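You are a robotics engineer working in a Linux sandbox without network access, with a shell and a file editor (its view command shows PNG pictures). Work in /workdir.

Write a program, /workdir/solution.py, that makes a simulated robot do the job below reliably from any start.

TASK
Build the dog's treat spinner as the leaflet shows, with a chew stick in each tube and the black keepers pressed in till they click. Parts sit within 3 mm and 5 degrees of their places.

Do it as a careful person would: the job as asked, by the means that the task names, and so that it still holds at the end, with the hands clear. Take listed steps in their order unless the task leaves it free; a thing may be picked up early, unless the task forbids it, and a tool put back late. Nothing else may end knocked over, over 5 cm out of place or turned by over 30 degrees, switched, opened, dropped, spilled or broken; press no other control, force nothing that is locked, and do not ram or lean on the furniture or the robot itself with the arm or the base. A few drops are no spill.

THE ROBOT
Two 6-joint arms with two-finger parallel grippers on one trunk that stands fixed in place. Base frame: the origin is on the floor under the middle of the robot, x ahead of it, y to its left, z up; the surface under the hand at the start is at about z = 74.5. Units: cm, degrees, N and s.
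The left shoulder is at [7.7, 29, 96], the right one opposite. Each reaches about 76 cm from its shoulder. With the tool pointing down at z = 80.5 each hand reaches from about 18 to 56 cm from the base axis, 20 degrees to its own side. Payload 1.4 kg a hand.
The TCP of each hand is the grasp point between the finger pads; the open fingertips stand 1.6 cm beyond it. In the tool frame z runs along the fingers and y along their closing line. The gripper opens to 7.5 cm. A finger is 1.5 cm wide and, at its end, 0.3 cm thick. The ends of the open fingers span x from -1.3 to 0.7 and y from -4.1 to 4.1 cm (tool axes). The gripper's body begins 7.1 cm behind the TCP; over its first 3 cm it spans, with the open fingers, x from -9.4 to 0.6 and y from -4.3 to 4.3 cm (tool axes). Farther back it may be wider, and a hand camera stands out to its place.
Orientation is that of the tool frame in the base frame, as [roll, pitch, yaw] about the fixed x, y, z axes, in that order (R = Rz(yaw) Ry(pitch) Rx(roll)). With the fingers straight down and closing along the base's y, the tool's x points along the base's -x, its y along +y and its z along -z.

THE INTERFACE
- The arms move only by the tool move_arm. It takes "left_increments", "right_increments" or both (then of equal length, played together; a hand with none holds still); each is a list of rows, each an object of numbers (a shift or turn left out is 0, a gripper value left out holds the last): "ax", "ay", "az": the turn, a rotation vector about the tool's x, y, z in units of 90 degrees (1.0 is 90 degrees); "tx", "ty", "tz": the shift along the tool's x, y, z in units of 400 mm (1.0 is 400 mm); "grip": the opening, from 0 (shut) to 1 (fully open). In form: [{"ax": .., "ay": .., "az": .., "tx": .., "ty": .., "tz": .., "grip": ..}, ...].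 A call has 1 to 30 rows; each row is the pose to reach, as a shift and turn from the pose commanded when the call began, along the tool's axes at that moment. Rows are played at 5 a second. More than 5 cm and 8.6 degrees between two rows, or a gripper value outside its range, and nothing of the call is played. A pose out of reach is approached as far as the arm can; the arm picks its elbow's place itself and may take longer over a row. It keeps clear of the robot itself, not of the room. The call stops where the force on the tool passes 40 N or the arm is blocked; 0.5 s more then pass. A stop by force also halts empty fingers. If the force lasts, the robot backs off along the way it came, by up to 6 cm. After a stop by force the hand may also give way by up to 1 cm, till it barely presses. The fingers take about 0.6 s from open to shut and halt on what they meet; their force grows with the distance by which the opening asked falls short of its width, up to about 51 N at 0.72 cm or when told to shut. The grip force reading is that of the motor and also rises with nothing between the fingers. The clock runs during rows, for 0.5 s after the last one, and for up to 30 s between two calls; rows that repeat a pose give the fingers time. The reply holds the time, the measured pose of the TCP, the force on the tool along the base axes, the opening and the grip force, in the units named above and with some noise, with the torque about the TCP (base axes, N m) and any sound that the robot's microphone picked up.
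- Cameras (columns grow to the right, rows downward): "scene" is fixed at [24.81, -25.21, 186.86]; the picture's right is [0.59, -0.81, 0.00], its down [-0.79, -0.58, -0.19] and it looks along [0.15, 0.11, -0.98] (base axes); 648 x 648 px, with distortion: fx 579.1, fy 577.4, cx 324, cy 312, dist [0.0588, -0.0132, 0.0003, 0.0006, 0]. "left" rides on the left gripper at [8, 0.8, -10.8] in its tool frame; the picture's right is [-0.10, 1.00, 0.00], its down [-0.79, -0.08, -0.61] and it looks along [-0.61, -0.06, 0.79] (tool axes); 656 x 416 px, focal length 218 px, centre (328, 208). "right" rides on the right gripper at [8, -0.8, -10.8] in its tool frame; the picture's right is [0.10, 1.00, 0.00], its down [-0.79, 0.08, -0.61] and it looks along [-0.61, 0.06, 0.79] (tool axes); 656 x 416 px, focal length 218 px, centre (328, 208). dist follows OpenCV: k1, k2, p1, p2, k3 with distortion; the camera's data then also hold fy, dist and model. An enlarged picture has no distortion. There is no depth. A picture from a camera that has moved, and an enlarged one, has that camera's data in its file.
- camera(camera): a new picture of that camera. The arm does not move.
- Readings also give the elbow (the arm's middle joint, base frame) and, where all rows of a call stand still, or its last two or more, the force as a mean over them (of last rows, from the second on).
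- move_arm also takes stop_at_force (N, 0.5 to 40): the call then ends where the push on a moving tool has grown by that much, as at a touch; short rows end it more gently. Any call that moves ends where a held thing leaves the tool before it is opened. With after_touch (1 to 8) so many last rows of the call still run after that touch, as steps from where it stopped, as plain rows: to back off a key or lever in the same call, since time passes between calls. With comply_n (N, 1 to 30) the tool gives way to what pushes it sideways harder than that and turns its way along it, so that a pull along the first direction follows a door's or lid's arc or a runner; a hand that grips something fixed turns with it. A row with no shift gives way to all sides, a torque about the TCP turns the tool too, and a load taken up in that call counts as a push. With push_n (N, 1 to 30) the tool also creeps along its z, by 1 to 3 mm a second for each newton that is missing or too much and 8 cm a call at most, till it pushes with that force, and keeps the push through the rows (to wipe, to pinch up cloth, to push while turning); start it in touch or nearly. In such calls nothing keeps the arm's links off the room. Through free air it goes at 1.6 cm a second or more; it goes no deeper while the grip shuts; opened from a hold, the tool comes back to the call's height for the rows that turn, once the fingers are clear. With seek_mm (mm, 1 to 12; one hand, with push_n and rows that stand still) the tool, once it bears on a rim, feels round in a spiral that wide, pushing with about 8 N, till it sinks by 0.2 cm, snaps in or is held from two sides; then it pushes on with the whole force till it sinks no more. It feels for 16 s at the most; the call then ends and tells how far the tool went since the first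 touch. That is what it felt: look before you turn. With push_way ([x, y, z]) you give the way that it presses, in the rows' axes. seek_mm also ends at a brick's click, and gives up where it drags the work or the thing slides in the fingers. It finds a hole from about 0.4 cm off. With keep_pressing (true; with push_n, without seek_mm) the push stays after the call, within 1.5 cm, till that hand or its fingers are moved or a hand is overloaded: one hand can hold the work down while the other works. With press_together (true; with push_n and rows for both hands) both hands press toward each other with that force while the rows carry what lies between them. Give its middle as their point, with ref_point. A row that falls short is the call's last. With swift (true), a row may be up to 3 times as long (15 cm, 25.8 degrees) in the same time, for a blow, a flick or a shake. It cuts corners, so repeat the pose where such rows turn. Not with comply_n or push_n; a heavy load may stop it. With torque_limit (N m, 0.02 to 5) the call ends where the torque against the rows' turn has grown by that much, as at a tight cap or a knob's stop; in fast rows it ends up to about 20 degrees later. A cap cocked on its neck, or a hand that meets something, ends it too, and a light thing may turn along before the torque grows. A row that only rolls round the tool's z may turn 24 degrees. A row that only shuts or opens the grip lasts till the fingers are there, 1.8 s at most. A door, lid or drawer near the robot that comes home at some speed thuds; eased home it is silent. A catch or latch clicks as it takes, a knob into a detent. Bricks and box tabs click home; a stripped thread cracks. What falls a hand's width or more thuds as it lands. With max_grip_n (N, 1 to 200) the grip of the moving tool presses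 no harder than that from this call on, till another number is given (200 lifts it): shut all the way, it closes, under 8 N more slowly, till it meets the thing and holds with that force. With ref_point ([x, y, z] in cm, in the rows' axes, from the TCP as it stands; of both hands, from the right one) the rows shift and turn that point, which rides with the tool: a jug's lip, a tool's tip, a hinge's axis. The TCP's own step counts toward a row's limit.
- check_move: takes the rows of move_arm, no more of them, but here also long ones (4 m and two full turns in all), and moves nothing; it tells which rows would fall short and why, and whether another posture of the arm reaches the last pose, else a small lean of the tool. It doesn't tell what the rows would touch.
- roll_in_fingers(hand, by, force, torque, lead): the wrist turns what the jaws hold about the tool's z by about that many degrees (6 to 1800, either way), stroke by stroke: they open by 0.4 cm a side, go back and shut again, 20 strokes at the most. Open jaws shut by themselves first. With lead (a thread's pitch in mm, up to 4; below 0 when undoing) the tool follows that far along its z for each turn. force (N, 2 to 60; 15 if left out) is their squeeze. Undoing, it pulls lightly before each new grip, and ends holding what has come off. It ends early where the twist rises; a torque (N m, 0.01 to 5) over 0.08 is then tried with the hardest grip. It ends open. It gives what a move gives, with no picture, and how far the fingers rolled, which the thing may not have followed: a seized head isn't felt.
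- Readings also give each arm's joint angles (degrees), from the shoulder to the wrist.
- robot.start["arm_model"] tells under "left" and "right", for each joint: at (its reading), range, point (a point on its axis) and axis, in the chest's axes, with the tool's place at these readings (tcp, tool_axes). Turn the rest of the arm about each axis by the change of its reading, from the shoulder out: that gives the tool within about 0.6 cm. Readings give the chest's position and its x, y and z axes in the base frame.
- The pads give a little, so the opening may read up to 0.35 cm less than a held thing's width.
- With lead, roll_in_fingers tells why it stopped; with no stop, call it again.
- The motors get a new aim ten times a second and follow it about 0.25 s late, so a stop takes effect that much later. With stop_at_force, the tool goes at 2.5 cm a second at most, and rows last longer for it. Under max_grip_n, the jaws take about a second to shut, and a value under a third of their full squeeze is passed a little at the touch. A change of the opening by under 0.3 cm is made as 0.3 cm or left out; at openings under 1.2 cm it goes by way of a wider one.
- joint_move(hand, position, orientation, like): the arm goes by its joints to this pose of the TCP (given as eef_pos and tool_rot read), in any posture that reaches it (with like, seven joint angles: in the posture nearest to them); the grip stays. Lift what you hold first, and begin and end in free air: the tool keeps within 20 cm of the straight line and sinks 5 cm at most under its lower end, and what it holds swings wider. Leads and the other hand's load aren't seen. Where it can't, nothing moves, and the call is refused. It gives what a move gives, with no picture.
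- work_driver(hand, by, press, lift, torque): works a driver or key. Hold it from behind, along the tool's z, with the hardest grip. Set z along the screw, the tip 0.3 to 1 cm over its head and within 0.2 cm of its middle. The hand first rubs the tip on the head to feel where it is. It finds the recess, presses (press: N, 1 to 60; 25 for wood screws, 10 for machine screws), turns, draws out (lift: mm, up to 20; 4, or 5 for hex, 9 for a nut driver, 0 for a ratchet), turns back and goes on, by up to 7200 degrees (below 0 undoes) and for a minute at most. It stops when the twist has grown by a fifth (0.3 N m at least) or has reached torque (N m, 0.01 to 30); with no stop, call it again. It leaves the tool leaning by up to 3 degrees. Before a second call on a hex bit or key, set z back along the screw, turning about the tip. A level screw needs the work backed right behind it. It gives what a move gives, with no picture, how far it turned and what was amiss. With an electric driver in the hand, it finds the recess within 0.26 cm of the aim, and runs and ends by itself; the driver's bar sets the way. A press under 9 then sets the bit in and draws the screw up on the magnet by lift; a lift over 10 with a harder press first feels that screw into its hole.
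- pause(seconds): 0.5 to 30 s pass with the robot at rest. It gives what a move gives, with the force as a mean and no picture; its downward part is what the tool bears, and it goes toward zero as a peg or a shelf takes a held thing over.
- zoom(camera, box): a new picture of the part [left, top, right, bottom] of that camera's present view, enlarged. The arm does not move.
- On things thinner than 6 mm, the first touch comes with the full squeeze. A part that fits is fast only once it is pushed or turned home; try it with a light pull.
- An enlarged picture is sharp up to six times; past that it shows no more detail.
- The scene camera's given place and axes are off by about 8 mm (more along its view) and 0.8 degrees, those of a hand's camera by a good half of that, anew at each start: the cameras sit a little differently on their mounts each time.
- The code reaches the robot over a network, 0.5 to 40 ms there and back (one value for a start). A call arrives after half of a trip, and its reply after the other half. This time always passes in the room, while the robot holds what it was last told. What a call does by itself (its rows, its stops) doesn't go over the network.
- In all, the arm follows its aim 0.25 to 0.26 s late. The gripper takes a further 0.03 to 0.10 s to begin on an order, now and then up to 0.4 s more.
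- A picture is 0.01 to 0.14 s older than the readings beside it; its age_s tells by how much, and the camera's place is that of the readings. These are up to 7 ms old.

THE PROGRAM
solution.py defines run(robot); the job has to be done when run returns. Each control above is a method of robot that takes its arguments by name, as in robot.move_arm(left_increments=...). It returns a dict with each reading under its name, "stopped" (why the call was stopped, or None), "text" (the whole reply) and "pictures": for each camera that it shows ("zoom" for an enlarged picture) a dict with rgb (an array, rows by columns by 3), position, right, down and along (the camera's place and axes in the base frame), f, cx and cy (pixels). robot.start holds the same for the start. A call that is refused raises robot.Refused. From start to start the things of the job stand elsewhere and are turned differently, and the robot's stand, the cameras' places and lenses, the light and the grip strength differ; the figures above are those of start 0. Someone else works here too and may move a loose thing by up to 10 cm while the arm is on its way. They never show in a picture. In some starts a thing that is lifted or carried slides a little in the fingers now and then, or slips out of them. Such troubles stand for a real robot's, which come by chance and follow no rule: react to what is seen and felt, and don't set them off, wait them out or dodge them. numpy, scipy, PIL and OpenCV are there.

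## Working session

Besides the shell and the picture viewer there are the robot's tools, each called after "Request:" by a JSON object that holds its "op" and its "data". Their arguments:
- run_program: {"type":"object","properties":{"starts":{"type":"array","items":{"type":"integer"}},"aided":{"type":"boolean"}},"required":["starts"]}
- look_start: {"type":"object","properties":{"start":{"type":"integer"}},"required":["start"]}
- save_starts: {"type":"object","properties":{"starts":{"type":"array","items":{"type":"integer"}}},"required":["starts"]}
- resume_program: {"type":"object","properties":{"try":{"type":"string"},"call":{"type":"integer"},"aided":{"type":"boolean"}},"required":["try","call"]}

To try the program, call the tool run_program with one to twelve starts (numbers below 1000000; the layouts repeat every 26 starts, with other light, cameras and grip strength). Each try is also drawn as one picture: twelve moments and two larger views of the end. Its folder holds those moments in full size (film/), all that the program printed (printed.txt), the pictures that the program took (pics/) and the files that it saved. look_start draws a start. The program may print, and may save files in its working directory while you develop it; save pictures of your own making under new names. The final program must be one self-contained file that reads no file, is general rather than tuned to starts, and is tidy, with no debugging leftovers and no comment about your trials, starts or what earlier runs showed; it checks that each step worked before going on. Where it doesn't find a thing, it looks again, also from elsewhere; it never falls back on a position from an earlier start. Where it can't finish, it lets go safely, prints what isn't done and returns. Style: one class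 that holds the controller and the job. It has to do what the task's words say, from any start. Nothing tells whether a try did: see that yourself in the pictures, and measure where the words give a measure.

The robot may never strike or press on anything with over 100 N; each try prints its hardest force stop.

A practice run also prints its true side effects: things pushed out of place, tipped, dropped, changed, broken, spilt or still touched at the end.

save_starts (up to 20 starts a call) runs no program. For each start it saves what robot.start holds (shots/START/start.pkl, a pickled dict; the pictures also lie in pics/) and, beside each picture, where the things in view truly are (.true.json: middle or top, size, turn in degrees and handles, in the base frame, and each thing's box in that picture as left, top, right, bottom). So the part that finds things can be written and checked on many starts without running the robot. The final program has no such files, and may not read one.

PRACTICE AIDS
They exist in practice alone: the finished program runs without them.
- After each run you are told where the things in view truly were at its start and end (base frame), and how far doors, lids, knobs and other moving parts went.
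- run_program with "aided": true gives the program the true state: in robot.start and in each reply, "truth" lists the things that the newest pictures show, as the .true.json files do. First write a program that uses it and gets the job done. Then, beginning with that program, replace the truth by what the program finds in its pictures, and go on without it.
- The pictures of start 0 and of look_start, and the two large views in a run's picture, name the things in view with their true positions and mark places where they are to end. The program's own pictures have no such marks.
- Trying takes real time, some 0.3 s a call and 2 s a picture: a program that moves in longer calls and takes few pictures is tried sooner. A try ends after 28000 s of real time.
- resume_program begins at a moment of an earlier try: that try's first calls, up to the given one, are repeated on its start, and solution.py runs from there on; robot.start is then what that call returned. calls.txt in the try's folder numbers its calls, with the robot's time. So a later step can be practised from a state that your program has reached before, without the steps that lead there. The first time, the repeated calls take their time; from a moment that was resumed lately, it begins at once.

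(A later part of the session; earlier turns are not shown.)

```bash
cd /workdir && ls src tools runs && wc -l src/*.py && cat src/00* src/10_geom.py src/20_shapes.py src/25_grasps.py
```

```text
runs:
002_start1
004_start4
005_start30
005_start4
006_start18
006_start6
007_start2
007_start25
008_start0
008_start2
009_start0
010_start19
010_start2
011_start0
012_start0
012_start18

src:
10_geom.py
20_shapes.py
25_grasps.py
30_vision.py
35_spot.py
40_robot.py
50_see.py
60_find.py
70_plan.py
80_act.py
dev.py
dev_full.py
exp1.py

tools:
build.py
core.py
kin0.py
mont.py
pics.py
tab.py
u.py
   83 src/10_geom.py
  256 src/20_shapes.py
   85 src/25_grasps.py
  212 src/30_vision.py
  128 src/35_spot.py
  189 src/40_robot.py
  130 src/50_see.py
   52 src/60_find.py
  137 src/70_plan.py
  112 src/80_act.py
   72 src/dev.py
   45 src/dev_full.py
   23 src/exp1.py
 1524 total
"""Builds the dog's treat spinner: posts, tubes, keepers and chew sticks, in the leaflet's order.

Things are found and followed by fitting edge models to the camera pictures. Each hand camera is
located against the work board, which shows where the soft arm truly is. A planner chooses grasps
and regrasps that are in reach and clear, and each step is checked by eye before the next begins.
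Lengths are in cm and angles in radians; poses are 4 x 4 matrices, in the board's frame unless noted.
"""
import collections
import functools
import itertools
from types import SimpleNamespace as Record

import cv2
import numpy as np
from scipy.spatial import ConvexHull, cKDTree
from scipy.spatial.transform import Rotation

DEG = np.pi / 180
X, Y, Z = np.eye(3)


# ---------------------------------------------------------------- poses

def rot(axis, angle):
    """Rotation matrices about a coordinate axis (0, 1 or 2)."""
    angle = np.asarray(angle, float)
    i, j = (axis + 1) % 3, (axis + 2) % 3
    R = np.zeros(angle.shape + (3, 3))
    R[..., axis, axis] = 1
    R[..., i, i] = R[..., j, j] = np.cos(angle)
    R[..., j, i] = np.sin(angle)
    R[..., i, j] = -np.sin(angle)
    return R


def pose(R, p=(0, 0, 0)):
    T = np.zeros(np.broadcast_shapes(np.shape(R)[:-2], np.shape(p)[:-1]) + (4, 4))
    T[..., :3, :3], T[..., :3, 3], T[..., 3, 3] = R, p, 1
    return T


def shift(p):
    return pose(np.eye(3), p)


def inverse(T):
    R = np.swapaxes(T[..., :3, :3], -1, -2)
    return pose(R, -(R @ T[..., :3, 3:])[..., 0])


def apply(T, points):
    """Points (n x 3) carried by one pose or by a stack of poses."""
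    return np.asarray(points) @ np.swapaxes(T[..., :3, :3], -1, -2) + T[..., None, :3, 3]


def twist(v, pivot):
    """The motion that turns by the rotation vector v[3:] about pivot and shifts by v[:3]."""
    R = Rotation.from_rotvec(v[..., 3:]).as_matrix()
    return pose(R, pivot - R @ pivot + v[..., :3])


def difference(A, B):
    """Shift and rotation vector, along the base axes, that take pose B to pose A."""
    turn = Rotation.from_matrix(A[:3, :3] @ B[:3, :3].T).as_rotvec()
    return np.r_[A[:3, 3] - B[:3, 3], turn]


def apart(A, B):
    """Distance and angle between two poses."""
    v = difference(A, B)
    return np.linalg.norm(v[:3]), np.linalg.norm(v[3:])


def spread(shifts, turns, R=np.eye(3)):
    """Covariance of a pose, from its deviations (cm, degrees) along and about the axes of R."""
    root = np.kron(np.eye(2), R) * np.r_[np.ones(3) * shifts, np.ones(3) * turns * DEG]
    return root @ root.T


def unit(v):
    return v / np.maximum(np.linalg.norm(v, axis=-1, keepdims=True), 1e-9)


# ---------------------------------------------------------------- shapes

def box(x, y, z):
    """Corners of a box; each extent is a (low, high) pair or a half width."""
    return np.array(list(itertools.product(*[e if np.ndim(e) else (-e, e) for e in (x, y, z)])), float)


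def drum(radius, low, high, sides=32):
    a = np.arange(sides) * 2 * np.pi / sides
    return np.vstack([np.c_[radius * np.cos(a), radius * np.sin(a), np.full(sides, z)] for z in (low, high)])


def convex(points):
    hull = ConvexHull(points)
    corners = hull.points[hull.vertices]
    centre = (corners.min(0) + corners.max(0)) / 2
    return Record(hull=hull, planes=np.unique(hull.equations.round(6) + 0.0, axis=0), corners=corners,
                  centre=centre, radius=np.linalg.norm(corners - centre, axis=1).max())


def outside(solid, points):
    """How far points lie outside the farthest face of a convex solid."""
    return (points @ solid.planes[:, :3].T + solid.planes[:, 3]).max(-1)


def sample_edges(edges, step):
    """Evenly spaced rows of (point, direction, two face normals) on edges given as (from, to, normals)."""
    edges = np.array(edges, float)
    length = np.linalg.norm(edges[:, 1] - edges[:, 0], axis=1)
    ends = np.cumsum(length)
    at = np.arange(step / 2, ends[-1], step)
    k = np.searchsorted(ends, at)
    rows = edges[k]
    way = unit(rows[:, 1] - rows[:, 0])
    rows[:, 0], rows[:, 1] = rows[:, 1] - way * (ends[k] - at)[:, None], way
    return rows


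def thinned(points, step):
    return points[np.unique(np.floor(points / step), axis=0, return_index=True)[1]]


def make_shape(pieces, step, marks=(), blocks=(), hollows=(), blur=0.02):
    """A shape of convex pieces, with outlines (marks) on level faces and plain blocks to keep clear of."""
    solids, rows = [convex(p) for p in pieces], []
    for solid in solids:
        hull, edges = solid.hull, []
        for i, j in itertools.product(range(len(hull.simplices)), range(3)):
            a, b = hull.equations[[i, hull.neighbors[i, j]], :3]
            if i < hull.neighbors[i, j] and a @ b < 0.9999:
                edges.append([*hull.points[np.delete(hull.simplices[i], j)], a, b])
        own = sample_edges(edges, step)
        P, _, A, B = own.transpose(1, 0, 2)
        cos = (A * B).sum(1, keepdims=True)
        probes = np.array([P + 0.01 * A - 0.03 * unit(B - cos * A), P + 0.01 * B - 0.03 * unit(A - cos * B),
                           P + 0.02 * (A + B)])
        covered = np.zeros(probes.shape[:2], bool)
        for other in solids:
            covered |= outside(other, probes) < 0
        rows.append(own[np.where(covered[0] == covered[1], ~covered[0], covered[2])])
    for line in marks:
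        rows.append(sample_edges([[a, b, Z, Z] for a, b in zip(line, line[1:])], min(step, 0.25)))
    P, way, A, B = np.concatenate(rows).transpose(1, 0, 2)
    cos = (A * B).sum(1)
    corners = np.vstack([s.corners for s in solids])
    core = P - 0.45 * unit(A + B)
    core = thinned(core[np.min([outside(solid, core) for solid in solids], 0) < -0.2], 4 * step)
    return Record(solids=solids, points=P, ways=way, faces=(A, B), crease=(cos < 0.6) | (cos > 0.9999),
                  corners=corners, blocks=blocks, hollows=[convex(h) for h in hollows], blur=blur, core=core,
                  skin=thinned(np.vstack([corners, P]), 0.7))


def with_edges(shape, keep):
    """The shape with only some of its edge points."""
    shape.points, shape.ways, shape.crease = shape.points[keep], shape.ways[keep], shape.crease[keep]
    shape.faces = [face[keep] for face in shape.faces]
    return shape


def oblong(x, y, z, half_x, half_y):
    return np.array([(x + i * half_x, y + j * half_y, z) for i, j in ((1, 1), (1, -1), (-1, -1), (-1, 1), (1, 1))])


def arc(radius, z, first=0, last=360):
    a = np.linspace(first, last, 33) * DEG
    return np.c_[radius * np.cos(a), radius * np.sin(a), np.full(33, z)]


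def rounded(corners, radius):
    """A box with its edges rounded off."""
    centre = corners.mean(0)
    inner = corners - radius * np.sign(corners - centre)
    dents = [np.roll([1, 0.41, 0.41], k) for k in range(3)]
    return np.vstack([inner + radius * d * np.sign(corners - centre) for d in dents])


# The board's frame lies in the middle of its top, x away from the robot. Each part's frame lies in
# its middle and is parallel to the board's once the part is built in.
BASE_TOP, TABLE_TOP = 2.2, -0.8
POST_Y = 6.2 * np.array([1.5, 0.5, -0.5, -1.5])
TUBE_Y = (POST_Y[1:] + POST_Y[:-1]) / 2
POST_RACK = [(-4.0, 20.75 + 5.5 * k, 1.6) for k in range(4)]
KEEPER_RACK = [(-12.5, 20.75 + 5.5 * k, 1.1) for k in range(4)]
CUPS = [(-12.5, -21.0 - 7.0 * k, 0.0) for k in range(3)]
MAT_POINTS = np.array(list(itertools.product(range(-16, 17, 2), range(-40, 41, 2), [0.05])))
HALF_TURN = pose(rot(2, np.pi))


def plank_shape(pieces, holes, marks=(), blocks=None, hollows=()):
    """A shape with holes that reach down to the mat. Its long edges get fewer points than its short ones."""
    hollows = [*hollows, *(np.vstack([hole, hole * (1, 1, 0)]) for hole in holes)]
    shape = make_shape(pieces, 0.4, [*holes, *marks], blocks or pieces, hollows)
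    return with_edges(shape, (np.abs(shape.ways[:, 1]) < 0.99) | (np.arange(len(shape.ways)) % 5 < 2))


def board_shape():
    boxes = [box(17, 41, (TABLE_TOP, 0)), box((-6.2, -1.8), (18.5, 39.5), (0, 1.6)),
             box((-14.5, -10.5), (18.5, 39.5), (0, 1.1))]
    holes = [oblong(*hole, 1.47, 0.67) for hole in POST_RACK] + [oblong(*hole, 0.49, 0.87) for hole in KEEPER_RACK]
    return plank_shape(boxes + [drum(1.65, 0, 2.0) + cup for cup in CUPS], holes, (),
                       boxes + [drum(1.7, 0, 2.0, 8) + cup for cup in CUPS], [drum(1.1, 0, 2.0) + cup for cup in CUPS])


def base_shape():
    bone = np.vstack([arc(0.93, BASE_TOP, 143, -90) + (0.76, 3.33, 0), (0.75, 0, BASE_TOP)])
    return plank_shape([box(8.5, 13.5, (0, BASE_TOP))], [oblong(0, y, BASE_TOP, 1.41, 0.61) for y in POST_Y],
                       [bone * (i, j, 1) - 5.69 * X for i in (1, -1) for j in (1, -1)])


def post_shape():
    prong = np.vstack([box((0.44, 2), 0.89, (4.2, 5.98)), box((0.66, 2), 0.89, (4.2, 6.2))])
    tenon = np.vstack([box(1.4, 0.61, (-6.0, -4.6)), box(1.2, 0.45, (-6.2, -4.6))])
    return make_shape([box(2, 0.89, (-4.6, 4.2)), prong, prong * (-1, 1, 1), tenon], 0.25,
                      blocks=[box(2, 0.9, (-4.6, 6.2)), box(1.4, 0.6, (-6.2, -4.6))])


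def keeper_shape():
    cap = box(1.98, 0.87, (-0.18, 1.2))
    tongue = np.vstack([box(0.4, 0.78, (-1.05, -0.18)), box(0.25, 0.78, (-1.2, -0.18))])
    shape = make_shape([rounded(cap, 0.15), tongue], 0.15, blocks=[cap, box(0.4, 0.8, (-1.2, -0.2))])
    shape.crease[:] = False
    return shape


def tube_shape():
    lay, axle = rot(0, 90 * DEG), 2.1 * Z
    pins = [drum(radius, side * start, side * end, 16) @ lay + axle
            for side in (1, -1) for radius, start, end in ((0.41, 2.02, 3.0), (0.72, 1.75, 2.02))]
    return make_shape([drum(1.9, -4.75, 4.75, 48)] + pins, 0.2, [arc(1.54, 4.75)],
                      [drum(1.92, -4.75, 4.75, 20), box(0.4, 3.0, 0.4) + axle], [drum(1.55, -4.5, 4.75)])


SHAPES = {"board": board_shape(), "base": base_shape(), "post": post_shape(), "keeper": keeper_shape(),
          "tube": tube_shape(), "stick": make_shape([drum(0.95, -4.8, 4.8)], 0.3, blocks=[drum(1.0, -4.8, 4.8, 12)], blur=0.12)}


# ---------------------------------------------------------------- arms

SIDE = {"left": 1, "right": -1}
JOINT_LOW = np.array([-140, -88, -88, -178, -88, -118]) * DEG
JOINT_HIGH = np.array([140, 118, 85, -2, 88, 118]) * DEG
POINT_DOWN = np.diag([-1.0, 1, -1])
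FULL_OPENING, ARM_LENGTH, TABLE_HEIGHT = 7.5, 52.0, 74.5
REST = {hand: np.array([42 * side, -15, 0, -40, 0, 0]) * DEG for hand, side in SIDE.items()}


def arm_frames(hand, q):
    """Frames of the shoulder, elbow, forearm's end, wrist and tool at the joint angles q."""
    T, frames = pose(rot(2, q[..., 0]), (6, 30 * SIDE[hand], 96)), []
    for k, (axis, link) in enumerate([(1, (2, 0, 0)), (1, (0, 0, 26.4)), (1, (24.5, 0, 6)), (0, (0, 0, -7.4))]):
        T = T @ pose(rot(axis, q[..., k + 1]), link)
        frames.append(T)
    return frames + [T @ pose(rot(2, q[..., 5])) @ pose(POINT_DOWN, (-4.4, 0, -16.63))]


def solve_arm(hand, T):
    """Joint angles, with their margin, for tool poses in the robot's base frame."""
    R = T[..., :3, :3]
    wrist = T[..., :3, 3] - R @ (4.4, 0, 16.63) - (6, 30 * SIDE[hand], 96)
    swing = np.arctan2(wrist[..., 1], wrist[..., 0])
    M = rot(2, -swing) @ R @ POINT_DOWN
    pitch = np.arctan2(M[..., 0, 2], M[..., 2, 2])
    out = np.hypot(wrist[..., 0], wrist[..., 1]) - 2 + 7.4 * np.sin(pitch)
    up = wrist[..., 2] + 7.4 * np.cos(pitch)
    upper, fore = 26.4, np.hypot(24.5, 6)
    bend = np.arccos(np.clip((out ** 2 + up ** 2 - upper ** 2 - fore ** 2) / (2 * upper * fore), -1, 1))
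    lean = np.arctan2(out, up) - np.arctan2(fore * np.sin(bend), upper + fore * np.cos(bend))
    elbow = bend - np.arctan2(24.5, 6)
    q = np.stack([swing, lean, elbow, pitch - lean - elbow, -np.arcsin(np.clip(M[..., 1, 2], -1, 1)),
                  np.arctan2(M[..., 1, 0], M[..., 1, 1])], -1)
    return q, joint_margin(q)


def joint_torques(hand, q, point, force):
    """The joints' torques (N cm) with which the tool exerts a force at a point, both in the robot's base frame."""
    frames = arm_frames(hand, q)
    axes = np.array([Z] + [T[:3, 1] for T in frames[:3]] + [frames[3][:3, 0], frames[3][:3, 2]])
    origins = np.array([(6, 30 * SIDE[hand], 96)] + [T[:3, 3] for T in frames[:4] + frames[3:4]])
    return np.cross(axes, point - origins) @ force


def joint_margin(q):
    """How many degrees the joints keep from their ends and from a stretched elbow."""
    bend = q[..., 2] + np.arctan2(24.5, 6)
    return np.minimum(np.minimum(q - JOINT_LOW, JOINT_HIGH - q).min(-1), (bend - 15 * DEG) / 2) / DEG


def hand_pieces(opening):
    """Convex pieces of a hand in its tool frame: fingertips, the rest of the fingers, slide and motor."""
    levels = [box((back, 0.6), (opening / 2 + inner, opening / 2 + outer), (z, z)) for back, inner, outer, z in
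              ((-0.6, 0.02, 0.28, 1.46), (-3.0, 0.16, 0.72, -0.9), (-7.3, 0.3, 2.7, -4.6), (-9.4, 0.3, 2.7, -5.0),
               (-9.4, 0.3, 2.7, -6.8))]
    fingers = [np.vstack(levels[a:b]) * (1, side, 1) for a, b in ((0, 2), (1, 3), (2, 5)) for side in (1, -1)]
    return fingers + [box((-9.4, 0.6), 4.6, (-8.8, -6.1)), drum(3.3, -20, -8.8, 8) - 4.4 * X]


def fingertip_shape():
    """The outline of the open fingertips."""
    shape = make_shape(hand_pieces(FULL_OPENING)[:2], 0.1)
    shape.crease[:] = False
    return with_edges(shape, shape.points[:, 2] > -0.85)


@functools.lru_cache(None)
def hand_balls(width, gap):
    """Balls (x, y, z, radius) that cover a hand, margin included, as it shuts on width from gap a side."""
    def line(a, b, count):
        return np.linspace(a, b, count)

    inner, outer = width / 2 - 0.05, width / 2 + gap
    half = []
    for y in ((inner, inner, inner + 0.4), (outer + 0.2, outer + 0.65, outer + 2.6)):
        half += [line((0.5, y[0], 1.5, 0.2), (-0.55, y[0], 1.5, 0.2), 3),
                 line((0.5, y[0], 1.5, 0.2), (0.5, y[1], -0.9, 0.25), 5)[1:],
                 line((-0.55, y[0], 1.5, 0.2), (-2.9, y[1], -0.9, 0.25), 6)[1:],
                 line((0.5, y[1], -0.9, 0.25), (0.5, y[2], -4.6, 0.5), 5)[1:],
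                 line((-2.9, y[1], -0.9, 0.25), (-6.8, y[2], -4.4, 0.5), 6)[1:],
                 line((-8.1, y[2], -4.8, 0.5), (-9.3, y[2], -5.1, 0.5), 2)]
    side = max(outer + 2.2, 4.0)
    half += [line((0.1, side, -6.8, 1.0), (-8.9, side, -6.8, 1.0), 6),
             line((0.1, 0.8, -6.8, 1.0), (0.1, side, -6.8, 1.0), 4)[:3],
             line((-8.9, 0.8, -6.8, 1.0), (-8.9, side, -6.8, 1.0), 4)[:3],
             line((-1.8, 1.5, -8.0, 2.3), (-7.0, 1.5, -8.0, 2.3), 3)]
    middle = [line((-4.4, 0, -10.5, 4.0), (-4.4, 0, -16.6, 4.6), 3), [(-8.2, 0, -9.8, 2.3), (8.6, 0, -12.0, 2.4)],
              line((0.5, 0, -12.2, 1.4), (6, 0, -12.2, 1.6), 4)]
    half = np.vstack(half)
    return np.float32(np.vstack([half, half * (1, -1, 1, 1)] + middle))


def arm_balls(hand, q):
    """Centres and radii of balls that cover the forearm and the wrist."""
    _, elbow, end, wrist, _ = arm_frames(hand, q)
    centres = [apply(elbow, [(8, 0, 6), (14, 0, 6), (20, 0, 6)]), apply(end, [(0, 0, 0), (5.5, 0, -2), (5.5, 0, -7.4)])]
    return np.concatenate(centres, -2), np.array([5, 5, 5, 5, 4.5, 4.8])


# ---------------------------------------------------------------- grasps and places

FINGER_GAP = 0.3
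PAD_POINT = np.array([0, 0, 1.0])


def grasp_lines(kind):
    """Closing directions of a part, each with the width and the points that the pads may aim at."""
    if kind == "post":
        return [(X, 4.0, list(itertools.product([0], (-0.4, 0, 0.4), (-3.8, -2, 0, 1.5, 3, 4.2, 5.4)))),
                (Y, 1.8, list(itertools.product((-1, 0, 1), [0], (-2, 0, 1.5, 3))))]
    if kind == "keeper":
        return [(X, 4.0, list(itertools.product([0], (-0.5, -0.25, 0, 0.25, 0.5), (0.2, 0.5, 0.8, 1.0)))),
                (Y, 1.8, list(itertools.product((-1.6, -1.2, -0.6, 0, 0.6, 1.2, 1.6), [0], (0.2, 0.6, 0.9, 1.15)))),
                (Z, 1.4, list(itertools.product((-1.5, 1.5), (-0.2, 0.2), [0.5])))]
    if kind == "tube":
        return [(rot(2, a) @ X, 3.8, [(0, 0, z) for z in (-2, 0, 2, 3, 4)]) for a in np.arange(0, 180, 15) * DEG]
    return [(rot(2, a) @ X, 2.0, [(0, 0, z) for z in (0, 2, 3.6, 4.2)]) for a in np.arange(0, 180, 15) * DEG]


@functools.lru_cache(None)
def grasps(kind):
    """All ways to hold a part: tool poses in its frame, widths, and costs that grow as the pads get less of it."""
    shape = SHAPES[kind]
    solids = [convex(block) for block in shape.blocks]
    pad = np.array([(x, 0, z) for x in np.arange(-1.3, 0.6, 0.2) for z in np.arange(-0.7, 1.6, 0.2) if x - z > -2.2])
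    poses, widths, costs = [], [], []
    for line, width, aims in grasp_lines(kind):
        across = Z if line[2] == 0 else X
        frames = np.array([np.c_[np.cross(y, across), y, across] for y in (line, -line)])
        turns = np.arange(0, 360, 5 if kind == "keeper" else 10) * DEG
        R = (frames[:, None] @ rot(1, turns)).reshape(-1, 1, 3, 3)
        T = pose(R, np.array(aims) - R @ PAD_POINT).reshape(-1, 4, 4)
        share = (outside(solids[0], apply(T, pad)) < 0).mean(1)
        if kind in ("tube", "stick"):
            touch = apply(T, pad)
            share = 2 * ((np.hypot(touch[..., 0], touch[..., 1]) < 0.3) & (np.abs(touch[..., 2]) < 4.7)).mean(1)
        fits = share > 0.13
        skin = apply(inverse(T), shape.skin)
        for k, piece in enumerate(hand_pieces(width) + [box((-1.5, 10), 2, (-13.5, -10.5))]):
            near = outside(convex(piece), skin) < (0.6 if k < 6 else 1.0)
            fits &= ~(near & ((np.abs(skin[..., 1]) > width / 2 + 0.05) | (k >= 6))).any(1)
        if kind == "tube" and abs(line[1]) > 0.6:
            fits &= (apply(T, [PAD_POINT])[:, 0, 2] > 2.5) & (T[:, 2, 2] < 0)
        lever = np.linalg.norm(apply(T, [PAD_POINT])[:, 0], axis=1)
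        poses.append(T[fits])
        widths.append(np.full(fits.sum(), width))
        costs.append((3 * np.exp(-share / 0.15) + 0.04 * lever)[fits])
    return Record(T=np.concatenate(poses), width=np.concatenate(widths), cost=np.concatenate(costs))


def place(T, cost=0.0, entry=0.0, proud=0.0, way=(0, 0, 3.0), seat=False):
    """Somewhere to put a part. It comes from T + way, is guided from entry above T, and is let go proud above T."""
    return Record(T=T, cost=cost, entry=entry, proud=proud, way=np.array(way), seat=seat, part=None)


def seats(kind):
    """Where the parts of a kind belong, from left to right."""
    rows, z, entry, proud, way = {"post": (POST_Y, 6.8, 1.6, 0, (0, 0, 3.5)),
                                  "tube": (TUBE_Y, 9.3, 2.0, 0, (-5, 0, 2.7)),
                                  "keeper": (POST_Y, 13.2, 1.0, 0.3, (0, 0, 3.0)),
                                  "stick": (TUBE_Y, 10.2, 8.7, 0.4, (0, 0, 10.2))}[kind]
    return [place(shift((0, y, z)), 0, entry, proud, way, True) for y in rows]


def column(points):
    """An obstacle: the points and everything under them, since the hands come from above."""
    solid = convex(np.vstack([points, points * (1, 1, 0) - 30 * Z]))
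    solid.low, solid.high, solid.planes = solid.corners.min(0), solid.corners.max(0), np.float32(solid.planes)
    return solid


def clearance(centres, radii, obstacles, horizon=1.0):
    """For each set of balls (n x balls x 3), its least room to each obstacle (n x obstacles), up to horizon."""
    room = np.full((len(centres), len(obstacles)), horizon)
    if len(centres):
        radii = np.broadcast_to(radii, centres.shape[1:2])
        low, high = centres.min(0) - radii[:, None] - horizon, centres.max(0) + radii[:, None] + horizon
        for k, solid in enumerate(obstacles):
            near = ((low < solid.high) & (high > solid.low)).all(1)
            if near.any():
                room[:, k] = (outside(solid, centres[:, near]) - radii[near]).min(1).clip(max=horizon)
    return room

cat: 'src/00*': No such file or directory
```

```bash
cd /workdir && cat src/30_vision.py src/35_spot.py
```

```text
# ---------------------------------------------------------------- pictures

EDGE_BINS = 12


def camera_pose(picture):
    R = Rotation.from_matrix(np.array([picture["right"], picture["down"], picture["along"]]).T)
    return pose(R.as_matrix(), picture["position"])


def make_tile(picture, view):
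    """Edges of one enlarged picture: as a list to search, and as distance maps for each direction."""
    rgb = cv2.GaussianBlur(picture["rgb"].astype(np.float32), (0, 0), 0.9)
    tile = Record(view=view, f=picture["f"], centre=np.array([picture["cx"], picture["cy"]]) - 0.5, rgb=rgb,
                  free=np.ones(rgb.shape[:2], np.uint8), maps=None)
    for piece in view.blinds:
        piece = piece[piece[:, 2] > 1]
        if len(piece) > 2:
            outline = cv2.convexHull(np.int32(piece[:, :2] / piece[:, 2:] * tile.f + tile.centre))
            cv2.fillConvexPoly(tile.free, outline, 0)
            cv2.polylines(tile.free, [outline], True, 0, int(3 + tile.f * 0.02))
    tile.free[[0, 1, -2, -1]] = tile.free[:, [0, 1, -2, -1]] = 0
    tone = cv2.transform(np.sqrt(rgb + 4), np.float32([[0.33, 0.34, 0.33], [0.7, 0, -0.7], [-0.4, 0.8, -0.4]]))
    gx, gy = cv2.Scharr(tone, -1, 1, 0, scale=1 / 32), cv2.Scharr(tone, -1, 0, 1, scale=1 / 32)
    xx, yy, xy = (cv2.transform(g, np.ones((1, 3), np.float32)) for g in (gx * gx, gy * gy, gx * gy))
    power, angle = cv2.cartToPolar(xx - yy, 2 * xy)
    power, angle = np.sqrt(power), angle / 2
    dx, dy = cv2.polarToCart(power * 1000, angle)
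    floor = max(60, 2500 * np.median(power[::4, ::4]))
    v, u = np.nonzero(cv2.Canny(np.int16(dx), np.int16(dy), floor, 1.7 * floor, L2gradient=True) & tile.free)
    tile.pixels, tile.angles = np.c_[u, v], angle[v, u]
    step = np.c_[np.cos(tile.angles), np.sin(tile.angles)]
    step = np.rint(step / np.abs(step).max(1, keepdims=True, initial=1e-6)).astype(int)
    before, here, after = (power[v + k * step[:, 1], u + k * step[:, 0]] for k in (-1, 0, 1))
    peak = np.clip((after - before) / np.maximum(4 * here - 2 * (after + before), 1e-6), -0.5, 0.5)
    tile.edges = tile.pixels + peak[:, None] * step
    tile.tree = cKDTree(np.vstack([edge_keys(tile.edges, tile.angles), np.full(4, 1e5)]))
    return tile


def make_view(T, picture, blinds=()):
    """What a camera sees from the pose T, past the blinds (convex pieces in its own frame)."""
    view = Record(T=T, blinds=blinds)
    view.tiles = [make_tile(picture, view)]
    return view


def edge_keys(uv, angle):
    return np.c_[uv, 5 * np.cos(2 * angle), 5 * np.sin(2 * angle)]


def distance_maps(tile):
    """For each direction, the distance in pixels to the nearest edge that runs about that way."""
    if tile.maps is None:
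        tile.maps = np.empty((EDGE_BINS,) + tile.free.shape, np.float32)
        for k in range(EDGE_BINS):
            u, v = tile.pixels[np.cos(2 * (tile.angles - k * np.pi / EDGE_BINS)) > np.cos(32 * DEG)].T
            blank = np.ones(tile.free.shape, np.uint8)
            blank[v, u] = 0
            tile.maps[k] = cv2.distanceTransform(blank, cv2.DIST_L2, 3)
    return tile.maps


def project(tile, points, ways=None):
    """Pixels of points given in the camera's frame and, with ways, the angles of their edges' normals."""
    xy = points[..., :2] / np.maximum(points[..., 2:], 0.01)
    uv = xy * tile.f + tile.centre
    if ways is None:
        return uv
    along = ways[..., :2] - xy * ways[..., 2:]
    return uv, np.arctan2(along[..., 0], -along[..., 1])


def pixel_index(tile, uv):
    rows, columns = tile.free.shape
    return (np.clip(uv[..., 1] + 0.5, 0, rows - 1).astype(np.int32),
            np.clip(uv[..., 0] + 0.5, 0, columns - 1).astype(np.int32))


def hidden(points, eye, things):
    """Which points are out of the eye's sight behind any of the things."""
    blocked = np.zeros(len(points), bool)
    for thing in things:
        back = inverse(thing.T)
        local = apply(back, points)
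        rays = apply(back, [eye]) - local
        reach = np.linalg.norm(rays, axis=1)
        rays /= reach[:, None]
        for solid in thing.shape.solids:
            offset = solid.centre - local
            ahead = np.maximum((offset * rays).sum(1), 0)
            k = np.flatnonzero(~blocked & ((offset ** 2).sum(1) - ahead ** 2 < solid.radius ** 2))
            if len(k):
                slope = rays[k] @ solid.planes[:, :3].T + 1e-12
                cut = -(local[k] @ solid.planes[:, :3].T + solid.planes[:, 3] + 0.02) / slope
                enter = np.where(slope < 0, cut, 0).max(1).clip(0)
                blocked[k] = enter < np.minimum(np.where(slope > 0, cut, np.inf).min(1), reach[k])
    return blocked


def visible_edges(thing, eye):
    """Points and directions of a thing's edges that face the eye, and which of them form its outline."""
    shape = thing.shape
    sight = unit(apply(inverse(thing.T), [eye]) - shape.points)
    a, b = ((face * sight).sum(1) for face in shape.faces)
    keep = (a * b < 0) | (shape.crease & (np.minimum(a, b) > 0.1))
    return apply(thing.T, shape.points[keep]), shape.ways[keep] @ thing.T[:3, :3].T, (a * b < 0)[keep]


def sightings(thing, views, screens):
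    """For each tile, the edge points of a thing that it should show past the screening things."""
    found, screens = [], [thing] + [other for other in screens if other is not thing]
    for view in views:
        points, ways, outline = visible_edges(thing, view.T[:3, 3])
        local = apply(inverse(view.T), points)
        shown = np.array([tile.free[pixel_index(tile, project(tile, local))] > 0 for tile in view.tiles])
        k = np.flatnonzero(shown.any(0))
        shown[:, k[hidden(points[k], view.T[:3, 3], screens)]] = False
        shown[0] &= ~shown[1:].any(0)
        found += [Record(tile=tile, points=points[s], ways=ways[s], outline=outline[s], blur=thing.shape.blur)
                  for tile, s in zip(view.tiles, shown) if s.sum() > 5]
    return found


def edge_match(seen, motions, slack, most=60):
    """For each motion, how near the moved edge points come to edges; slack (cm) is what counts as near."""
    total, count = np.zeros(len(motions)), 0
    for s in seen:
        stride = len(s.points) // most + 1
        M = (inverse(s.tile.view.T) @ motions).astype(np.float32)
        local = apply(M, np.float32(s.points[::stride]))
        uv, angle = project(s.tile, local, np.float32(s.ways[::stride]) @ np.swapaxes(M[:, :3, :3], 1, 2))
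        index = pixel_index(s.tile, uv)
        away = distance_maps(s.tile)[(np.rint(angle * (EDGE_BINS / np.pi)).astype(int) % EDGE_BINS,) + index]
        near = np.maximum(1 - away / (2 + slack * s.tile.f / np.maximum(local[..., 2], 1)), 0)
        total = total + np.where(s.tile.free[index], near, 0.3).mean(1) * len(s.points)
        count += len(s.points)
    return total / max(count, 1)


def search_motion(seen, pivot, cov, slack, rng, tries=400, rounds=6, most=60):
    """The motion within cov that best lays the points on edges, by a narrowing random search."""
    mean, scatter, stiffness = np.zeros(6), cov, np.linalg.inv(cov)
    for width in np.geomspace(slack, slack / 4, rounds):
        v = np.vstack([mean, rng.multivariate_normal(mean, scatter, tries, method="cholesky")])
        merit = edge_match(seen, twist(v, pivot), width, most) - 0.003 * ((v @ stiffness) * v).sum(1)
        best = v[np.argsort(-merit)[:tries // 16]]
        mean = best[0]
        scatter = 0.5 * (best - mean).T @ (best - mean) / len(best) + 0.08 * scatter
    return mean


def nearest_edges(tile, uv, angle, limit):
    """How many pixels, along its normal, each edge point lies from a like edge (at most limit)."""
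    k = tile.tree.query(edge_keys(uv, angle), distance_upper_bound=limit.max() + 2)[1].clip(max=len(tile.edges))
    offset = tile.tree.data[k, :2] - uv
    return np.clip(offset[:, 0] * np.cos(angle) + offset[:, 1] * np.sin(angle), -limit, limit)


def refine_motion(seen, pivot, cov, v, slack):
    """Least-squares fit of the motion v. Returns it and its covariance."""
    stiffness = np.linalg.inv(cov)
    for width in (slack, slack, slack / 2, slack / 2, slack / 4, slack / 8, 0, 0):
        normal, pull, motion = stiffness.copy(), -stiffness @ v, twist(v, pivot)
        for s in seen:
            tile, R = s.tile, s.tile.view.T[:3, :3]
            points = apply(motion, s.points)
            local = (points - tile.view.T[:3, 3]) @ R
            uv, angle = project(tile, local, s.ways @ motion[:3, :3].T @ R)
            scale = tile.f / np.maximum(local[:, 2], 5)
            limit = 1.5 + (width + s.blur) * scale
            miss = nearest_edges(tile, uv, angle, limit)
            across = np.c_[np.cos(angle), np.sin(angle)]
            slope = np.c_[across, -(across * (uv - tile.centre)).sum(1) / tile.f] @ R.T * scale[:, None]
            J = np.c_[slope, np.cross(points - pivot - v[:3], slope)]
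            weight = (1 - (miss / limit) ** 2) ** 2 / (1.2 ** 2 + (3 * s.blur * scale) ** 2)
            normal += (J.T * weight) @ J
            pull += J.T @ (weight * miss)
        v = v + np.linalg.solve(normal, pull)
    return v, np.linalg.inv(normal)


def edge_share(seen):
    """The share of edge points that lie on edges, beyond what clutter explains. Creases may well not show."""
    found, wanted = 0.0, 8.0
    for s in seen:
        local = apply(inverse(s.tile.view.T), s.points)
        uv, angle = project(s.tile, local, s.ways @ s.tile.view.T[:3, :3])
        limit = 1.1 + s.blur * s.tile.f / np.maximum(local[:, 2], 5)
        aside = np.c_[np.cos(angle), np.sin(angle)] * (2 + 2 * limit[:, None])
        before, hit, after = (np.abs(nearest_edges(s.tile, uv + k * aside, angle, limit)) < limit for k in (-1, 0, 1))
        chance = 0.35 * (before.sum() + after.sum())
        found += hit.sum() - chance
        wanted += np.where(hit | s.outline, 1, 0.35).sum() - chance
    return max(found, 0) / max(wanted, 8)


def fit_pose(thing, views, screens, cov, slack, rng=None, tries=300):
    """Move a thing, within cov, to where the views show it (with rng: by a search). Returns its edge share there."""
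    start, pivot, v = thing.T, thing.T[:3, 3], np.zeros(6)
    for searching in [True] * bool(rng) + [False, False]:
        seen, back = sightings(thing, views, screens), inverse(twist(v, pivot))
        for s in seen:
            s.points, s.ways = apply(back, s.points), s.ways @ back[:3, :3].T
        if searching:
            v = search_motion(seen, pivot, cov, slack, rng, tries)
        else:
            v = refine_motion(seen, pivot, cov, v, slack)[0]
        thing.T, slack = twist(v, pivot) @ start, slack / 2
    return edge_share(sightings(thing, views, screens))


# ---------------------------------------------------------------- spotting parts

# Ranges of warmth, greenness and brightness: logarithms of colours, taken against the board's mat.
COLOURS = {"wood": ((0.42, 0.04, -0.9), (1.2, 0.24, 2)), "black": ((0.1, -0.06, -4), (0.75, 0.08, 0.15)),
           "brown": ((1.1, -0.14, -2), (2.3, 0.11, 0.1)), "red": ((0.5, -2, -2), (3, -0.16, 2)),
           "yellow": ((0.8, 0.3, -2), (4, 2, 2)), "blue": ((-3, -0.3, -2), (-0.3, 0.3, 2))}
KIT = {"post": ["wood"] * 4, "tube": ["red", "yellow", "blue"], "keeper": ["black"] * 4, "stick": ["brown"] * 3}
CELL = np.array([0.4, 0.4, 0.8])


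def has_colour(rgb, mat, colour):
    tone = np.log((rgb + 8) / (mat + 8)) @ np.array([[1, 0, -1], [-0.5, 1, -0.5], [1 / 3] * 3]).T
    return ((tone > COLOURS[colour][0]) & (tone < COLOURS[colour][1])).all(-1)


def colours_at(points, view, screens):
    """The colours of those points that the view's wide picture shows."""
    tile = view.tiles[0]
    index = pixel_index(tile, project(tile, apply(inverse(view.T), points)))
    return tile.rgb[index][(tile.free[index] > 0) & ~hidden(points, view.T[:3, 3], screens)]


def colour_share(part, views, screens):
    """How much of a part shows its colour."""
    points, others = apply(part.T, part.shape.core), [thing for thing in screens if thing is not part]
    hits = np.concatenate([has_colour(colours_at(points, view, others), view.mat, part.colour) for view in views])
    return hits.sum() / max(len(hits), 1)


def resting_turns(kind):
    """Orientations in which a loose part may be found."""
    def spun(step, end, *tilts):
        return [rot(2, yaw * DEG) @ rot(1, b * DEG) @ rot(0, a * DEG) for a, b in tilts for yaw in np.arange(0, end, step)]

    upright = spun(15, 180, (0, 0), (180, 0))
    if kind == "post":
        return upright + spun(7.5, 360, (66, 0), (78, 0), (90, 0), (102, 0), (114, 0), (0, 90))
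    if kind == "keeper":
        return upright + spun(15, 360, (65, 0), (90, 0), (115, 0), (90, 25), (90, -25), (0, 30), (0, 90))
    lying = spun(7.5, 360, (0, 78), (0, 90), (0, 102))
    return upright + lying if kind == "tube" else upright[:1] + lying


def look_alikes(kind):
    """Turns of a part that leave its bulk where it is."""
    if kind == "post":
        return [twist(np.r_[0, 0, z, 0, np.pi, 0], np.zeros(3)) for z in (0, 1.6)] + [shift(1.6 * Z), shift(-1.6 * Z)]
    if kind == "keeper":
        return [twist(np.r_[0, 0, 0, a * DEG, 0, 0], 0.5 * Z) for a in range(45, 360, 45)]
    spins = [pose(rot(2, a * DEG) @ rot(1, b * DEG)) for a in range(0, 180, 20) for b in (0, 180)]
    return spins[1:] if kind == "tube" else []


def evidence(views, low, high, colours, known):
    """A grid of cells over a region, holding what the views show there: level edges by direction, then colours."""
    cells = np.float32(np.stack(np.meshgrid(*map(np.arange, low, high, CELL), indexing="ij"), -1))
    points = cells.reshape(-1, 3)
    ways = rot(2, np.arange(EDGE_BINS) * np.pi / EDGE_BINS) @ X
    total, count = np.zeros((len(points), EDGE_BINS + len(colours)), np.float32), np.full(len(points), 0.3, np.float32)
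    for view in views:
        local = apply(np.float32(inverse(view.T)), points)
        steep = np.flatnonzero(local @ view.T[2, :3] < -0.75 * np.linalg.norm(local, axis=1))
        for tile in view.tiles:
            v, u = pixel_index(tile, project(tile, local[steep]))
            shown = tile.free[v, u] > 0
            if not shown.any():
                continue
            k, weight = steep[shown], 0.3 if tile is view.tiles[0] else 1.0
            rows, columns = np.mgrid[1:tile.free.shape[0]:2, 1:tile.free.shape[1]:2][..., None]
            rays = np.stack(np.broadcast_arrays(columns - tile.centre[0], rows - tile.centre[1], tile.f), -1)
            angle = project(tile, np.float32(rays), np.float32(ways @ view.T[:3, :3]))[1]
            away = distance_maps(tile)[np.rint(angle * (EDGE_BINS / np.pi)).astype(int) % EDGE_BINS, rows, columns]
            near = np.maximum(1 - away * np.median(local[k, 2]) / (0.6 * tile.f), 0)
            layers = np.dstack([near] + [has_colour(tile.rgb[1::2, 1::2], view.mat, colour) for colour in colours])
            total[k] += np.float32(weight * layers)[v[shown] // 2, u[shown] // 2]
            count[k] += weight
    total /= count[:, None]
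    for thing in known:
        for block in thing.shape.blocks:
            solid = convex(apply(thing.T, block))
            k = np.flatnonzero(((points > solid.corners.min(0)) & (points < solid.corners.max(0))).all(1))
            total[k[outside(solid, points[k]) < -0.15], EDGE_BINS:] = -1
    return np.ascontiguousarray(np.int16(200 * total).reshape(cells.shape[:3] + (-1,)).transpose(3, 2, 0, 1))


def likely_poses(kind, edges, colour, low):
    """Poses at which a part's outline from above and its colour match the evidence, the best first."""
    turns, rim = resting_turns(kind), 17
    _, levels, nx, ny = edges.shape
    best, choice = np.zeros((2, nx - 2 * rim, ny - 2 * rim)), np.zeros((2, nx - 2 * rim, ny - 2 * rim, 2), int)
    for n, R in enumerate(turns):
        part = Record(shape=SHAPES[kind], T=pose(R))
        points, ways, _ = visible_edges(part, 100 * Z)
        keep = (np.abs(ways[:, 2]) < 0.7) & ~hidden(points, 100 * Z, [part])
        keep &= points[:, 2] > points[:, 2].max() - 6.5
        bins = np.rint(np.arctan2(ways[keep, 1], ways[keep, 0]) * EDGE_BINS / np.pi).astype(int) % EDGE_BINS
        core, heights = apply(part.T, part.shape.core), apply(part.T, part.shape.corners)[:, 2] / CELL[2]
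        samples = [(edges[bins[k]], points[keep][k]) for k in np.linspace(0, len(bins) - 1, 42).astype(int)]
        samples += [(colour, core[k]) for k in np.linspace(0, len(core) - 1, 18).astype(int)]
        first = int(np.ceil(-heights.min()))
        last = min(first + 7, levels - int(np.ceil(heights.max())))
        score = np.zeros((last - first,) + best.shape[1:], np.int16)
        for layer, point in samples:
            i, j, k = np.rint(point / CELL).astype(int)
            score += layer[first + k:last + k, rim + i:nx - rim + i, rim + j:ny - rim + j]
        top, upright = score.max(0) / (200 * len(samples)), int(abs(R[2, 2]) > 0.8)
        better = top > best[upright]
        best[upright, better] = top[better]
        choice[upright, better] = np.c_[np.full(better.sum(), n), first + score[:, better].argmax(0)]
    while best.max() > 0.3:
        at = upright, i, j = np.unravel_index(best.argmax(), best.shape)
        n, k = choice[at]
        yield best[at], pose(turns[n], low + CELL * (i + rim, j + rim, k))
        best[upright, max(i - 4, 0):i + 5, max(j - 4, 0):j + 5] = 0


def overlap(part, others):
    """How deep (cm) a part's core lies in the table or in other things."""
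    core = apply(part.T, part.shape.core)
    depth = TABLE_TOP + 0.3 - core[:, 2].mean()
    for other in others:
        local = apply(inverse(other.T), core)
        for hollow in other.shape.hollows:
            local = local[outside(hollow, local) > 0.1]
        depth = max([depth] + [-outside(solid, local).min(initial=1) for solid in other.shape.solids])
    return depth
```

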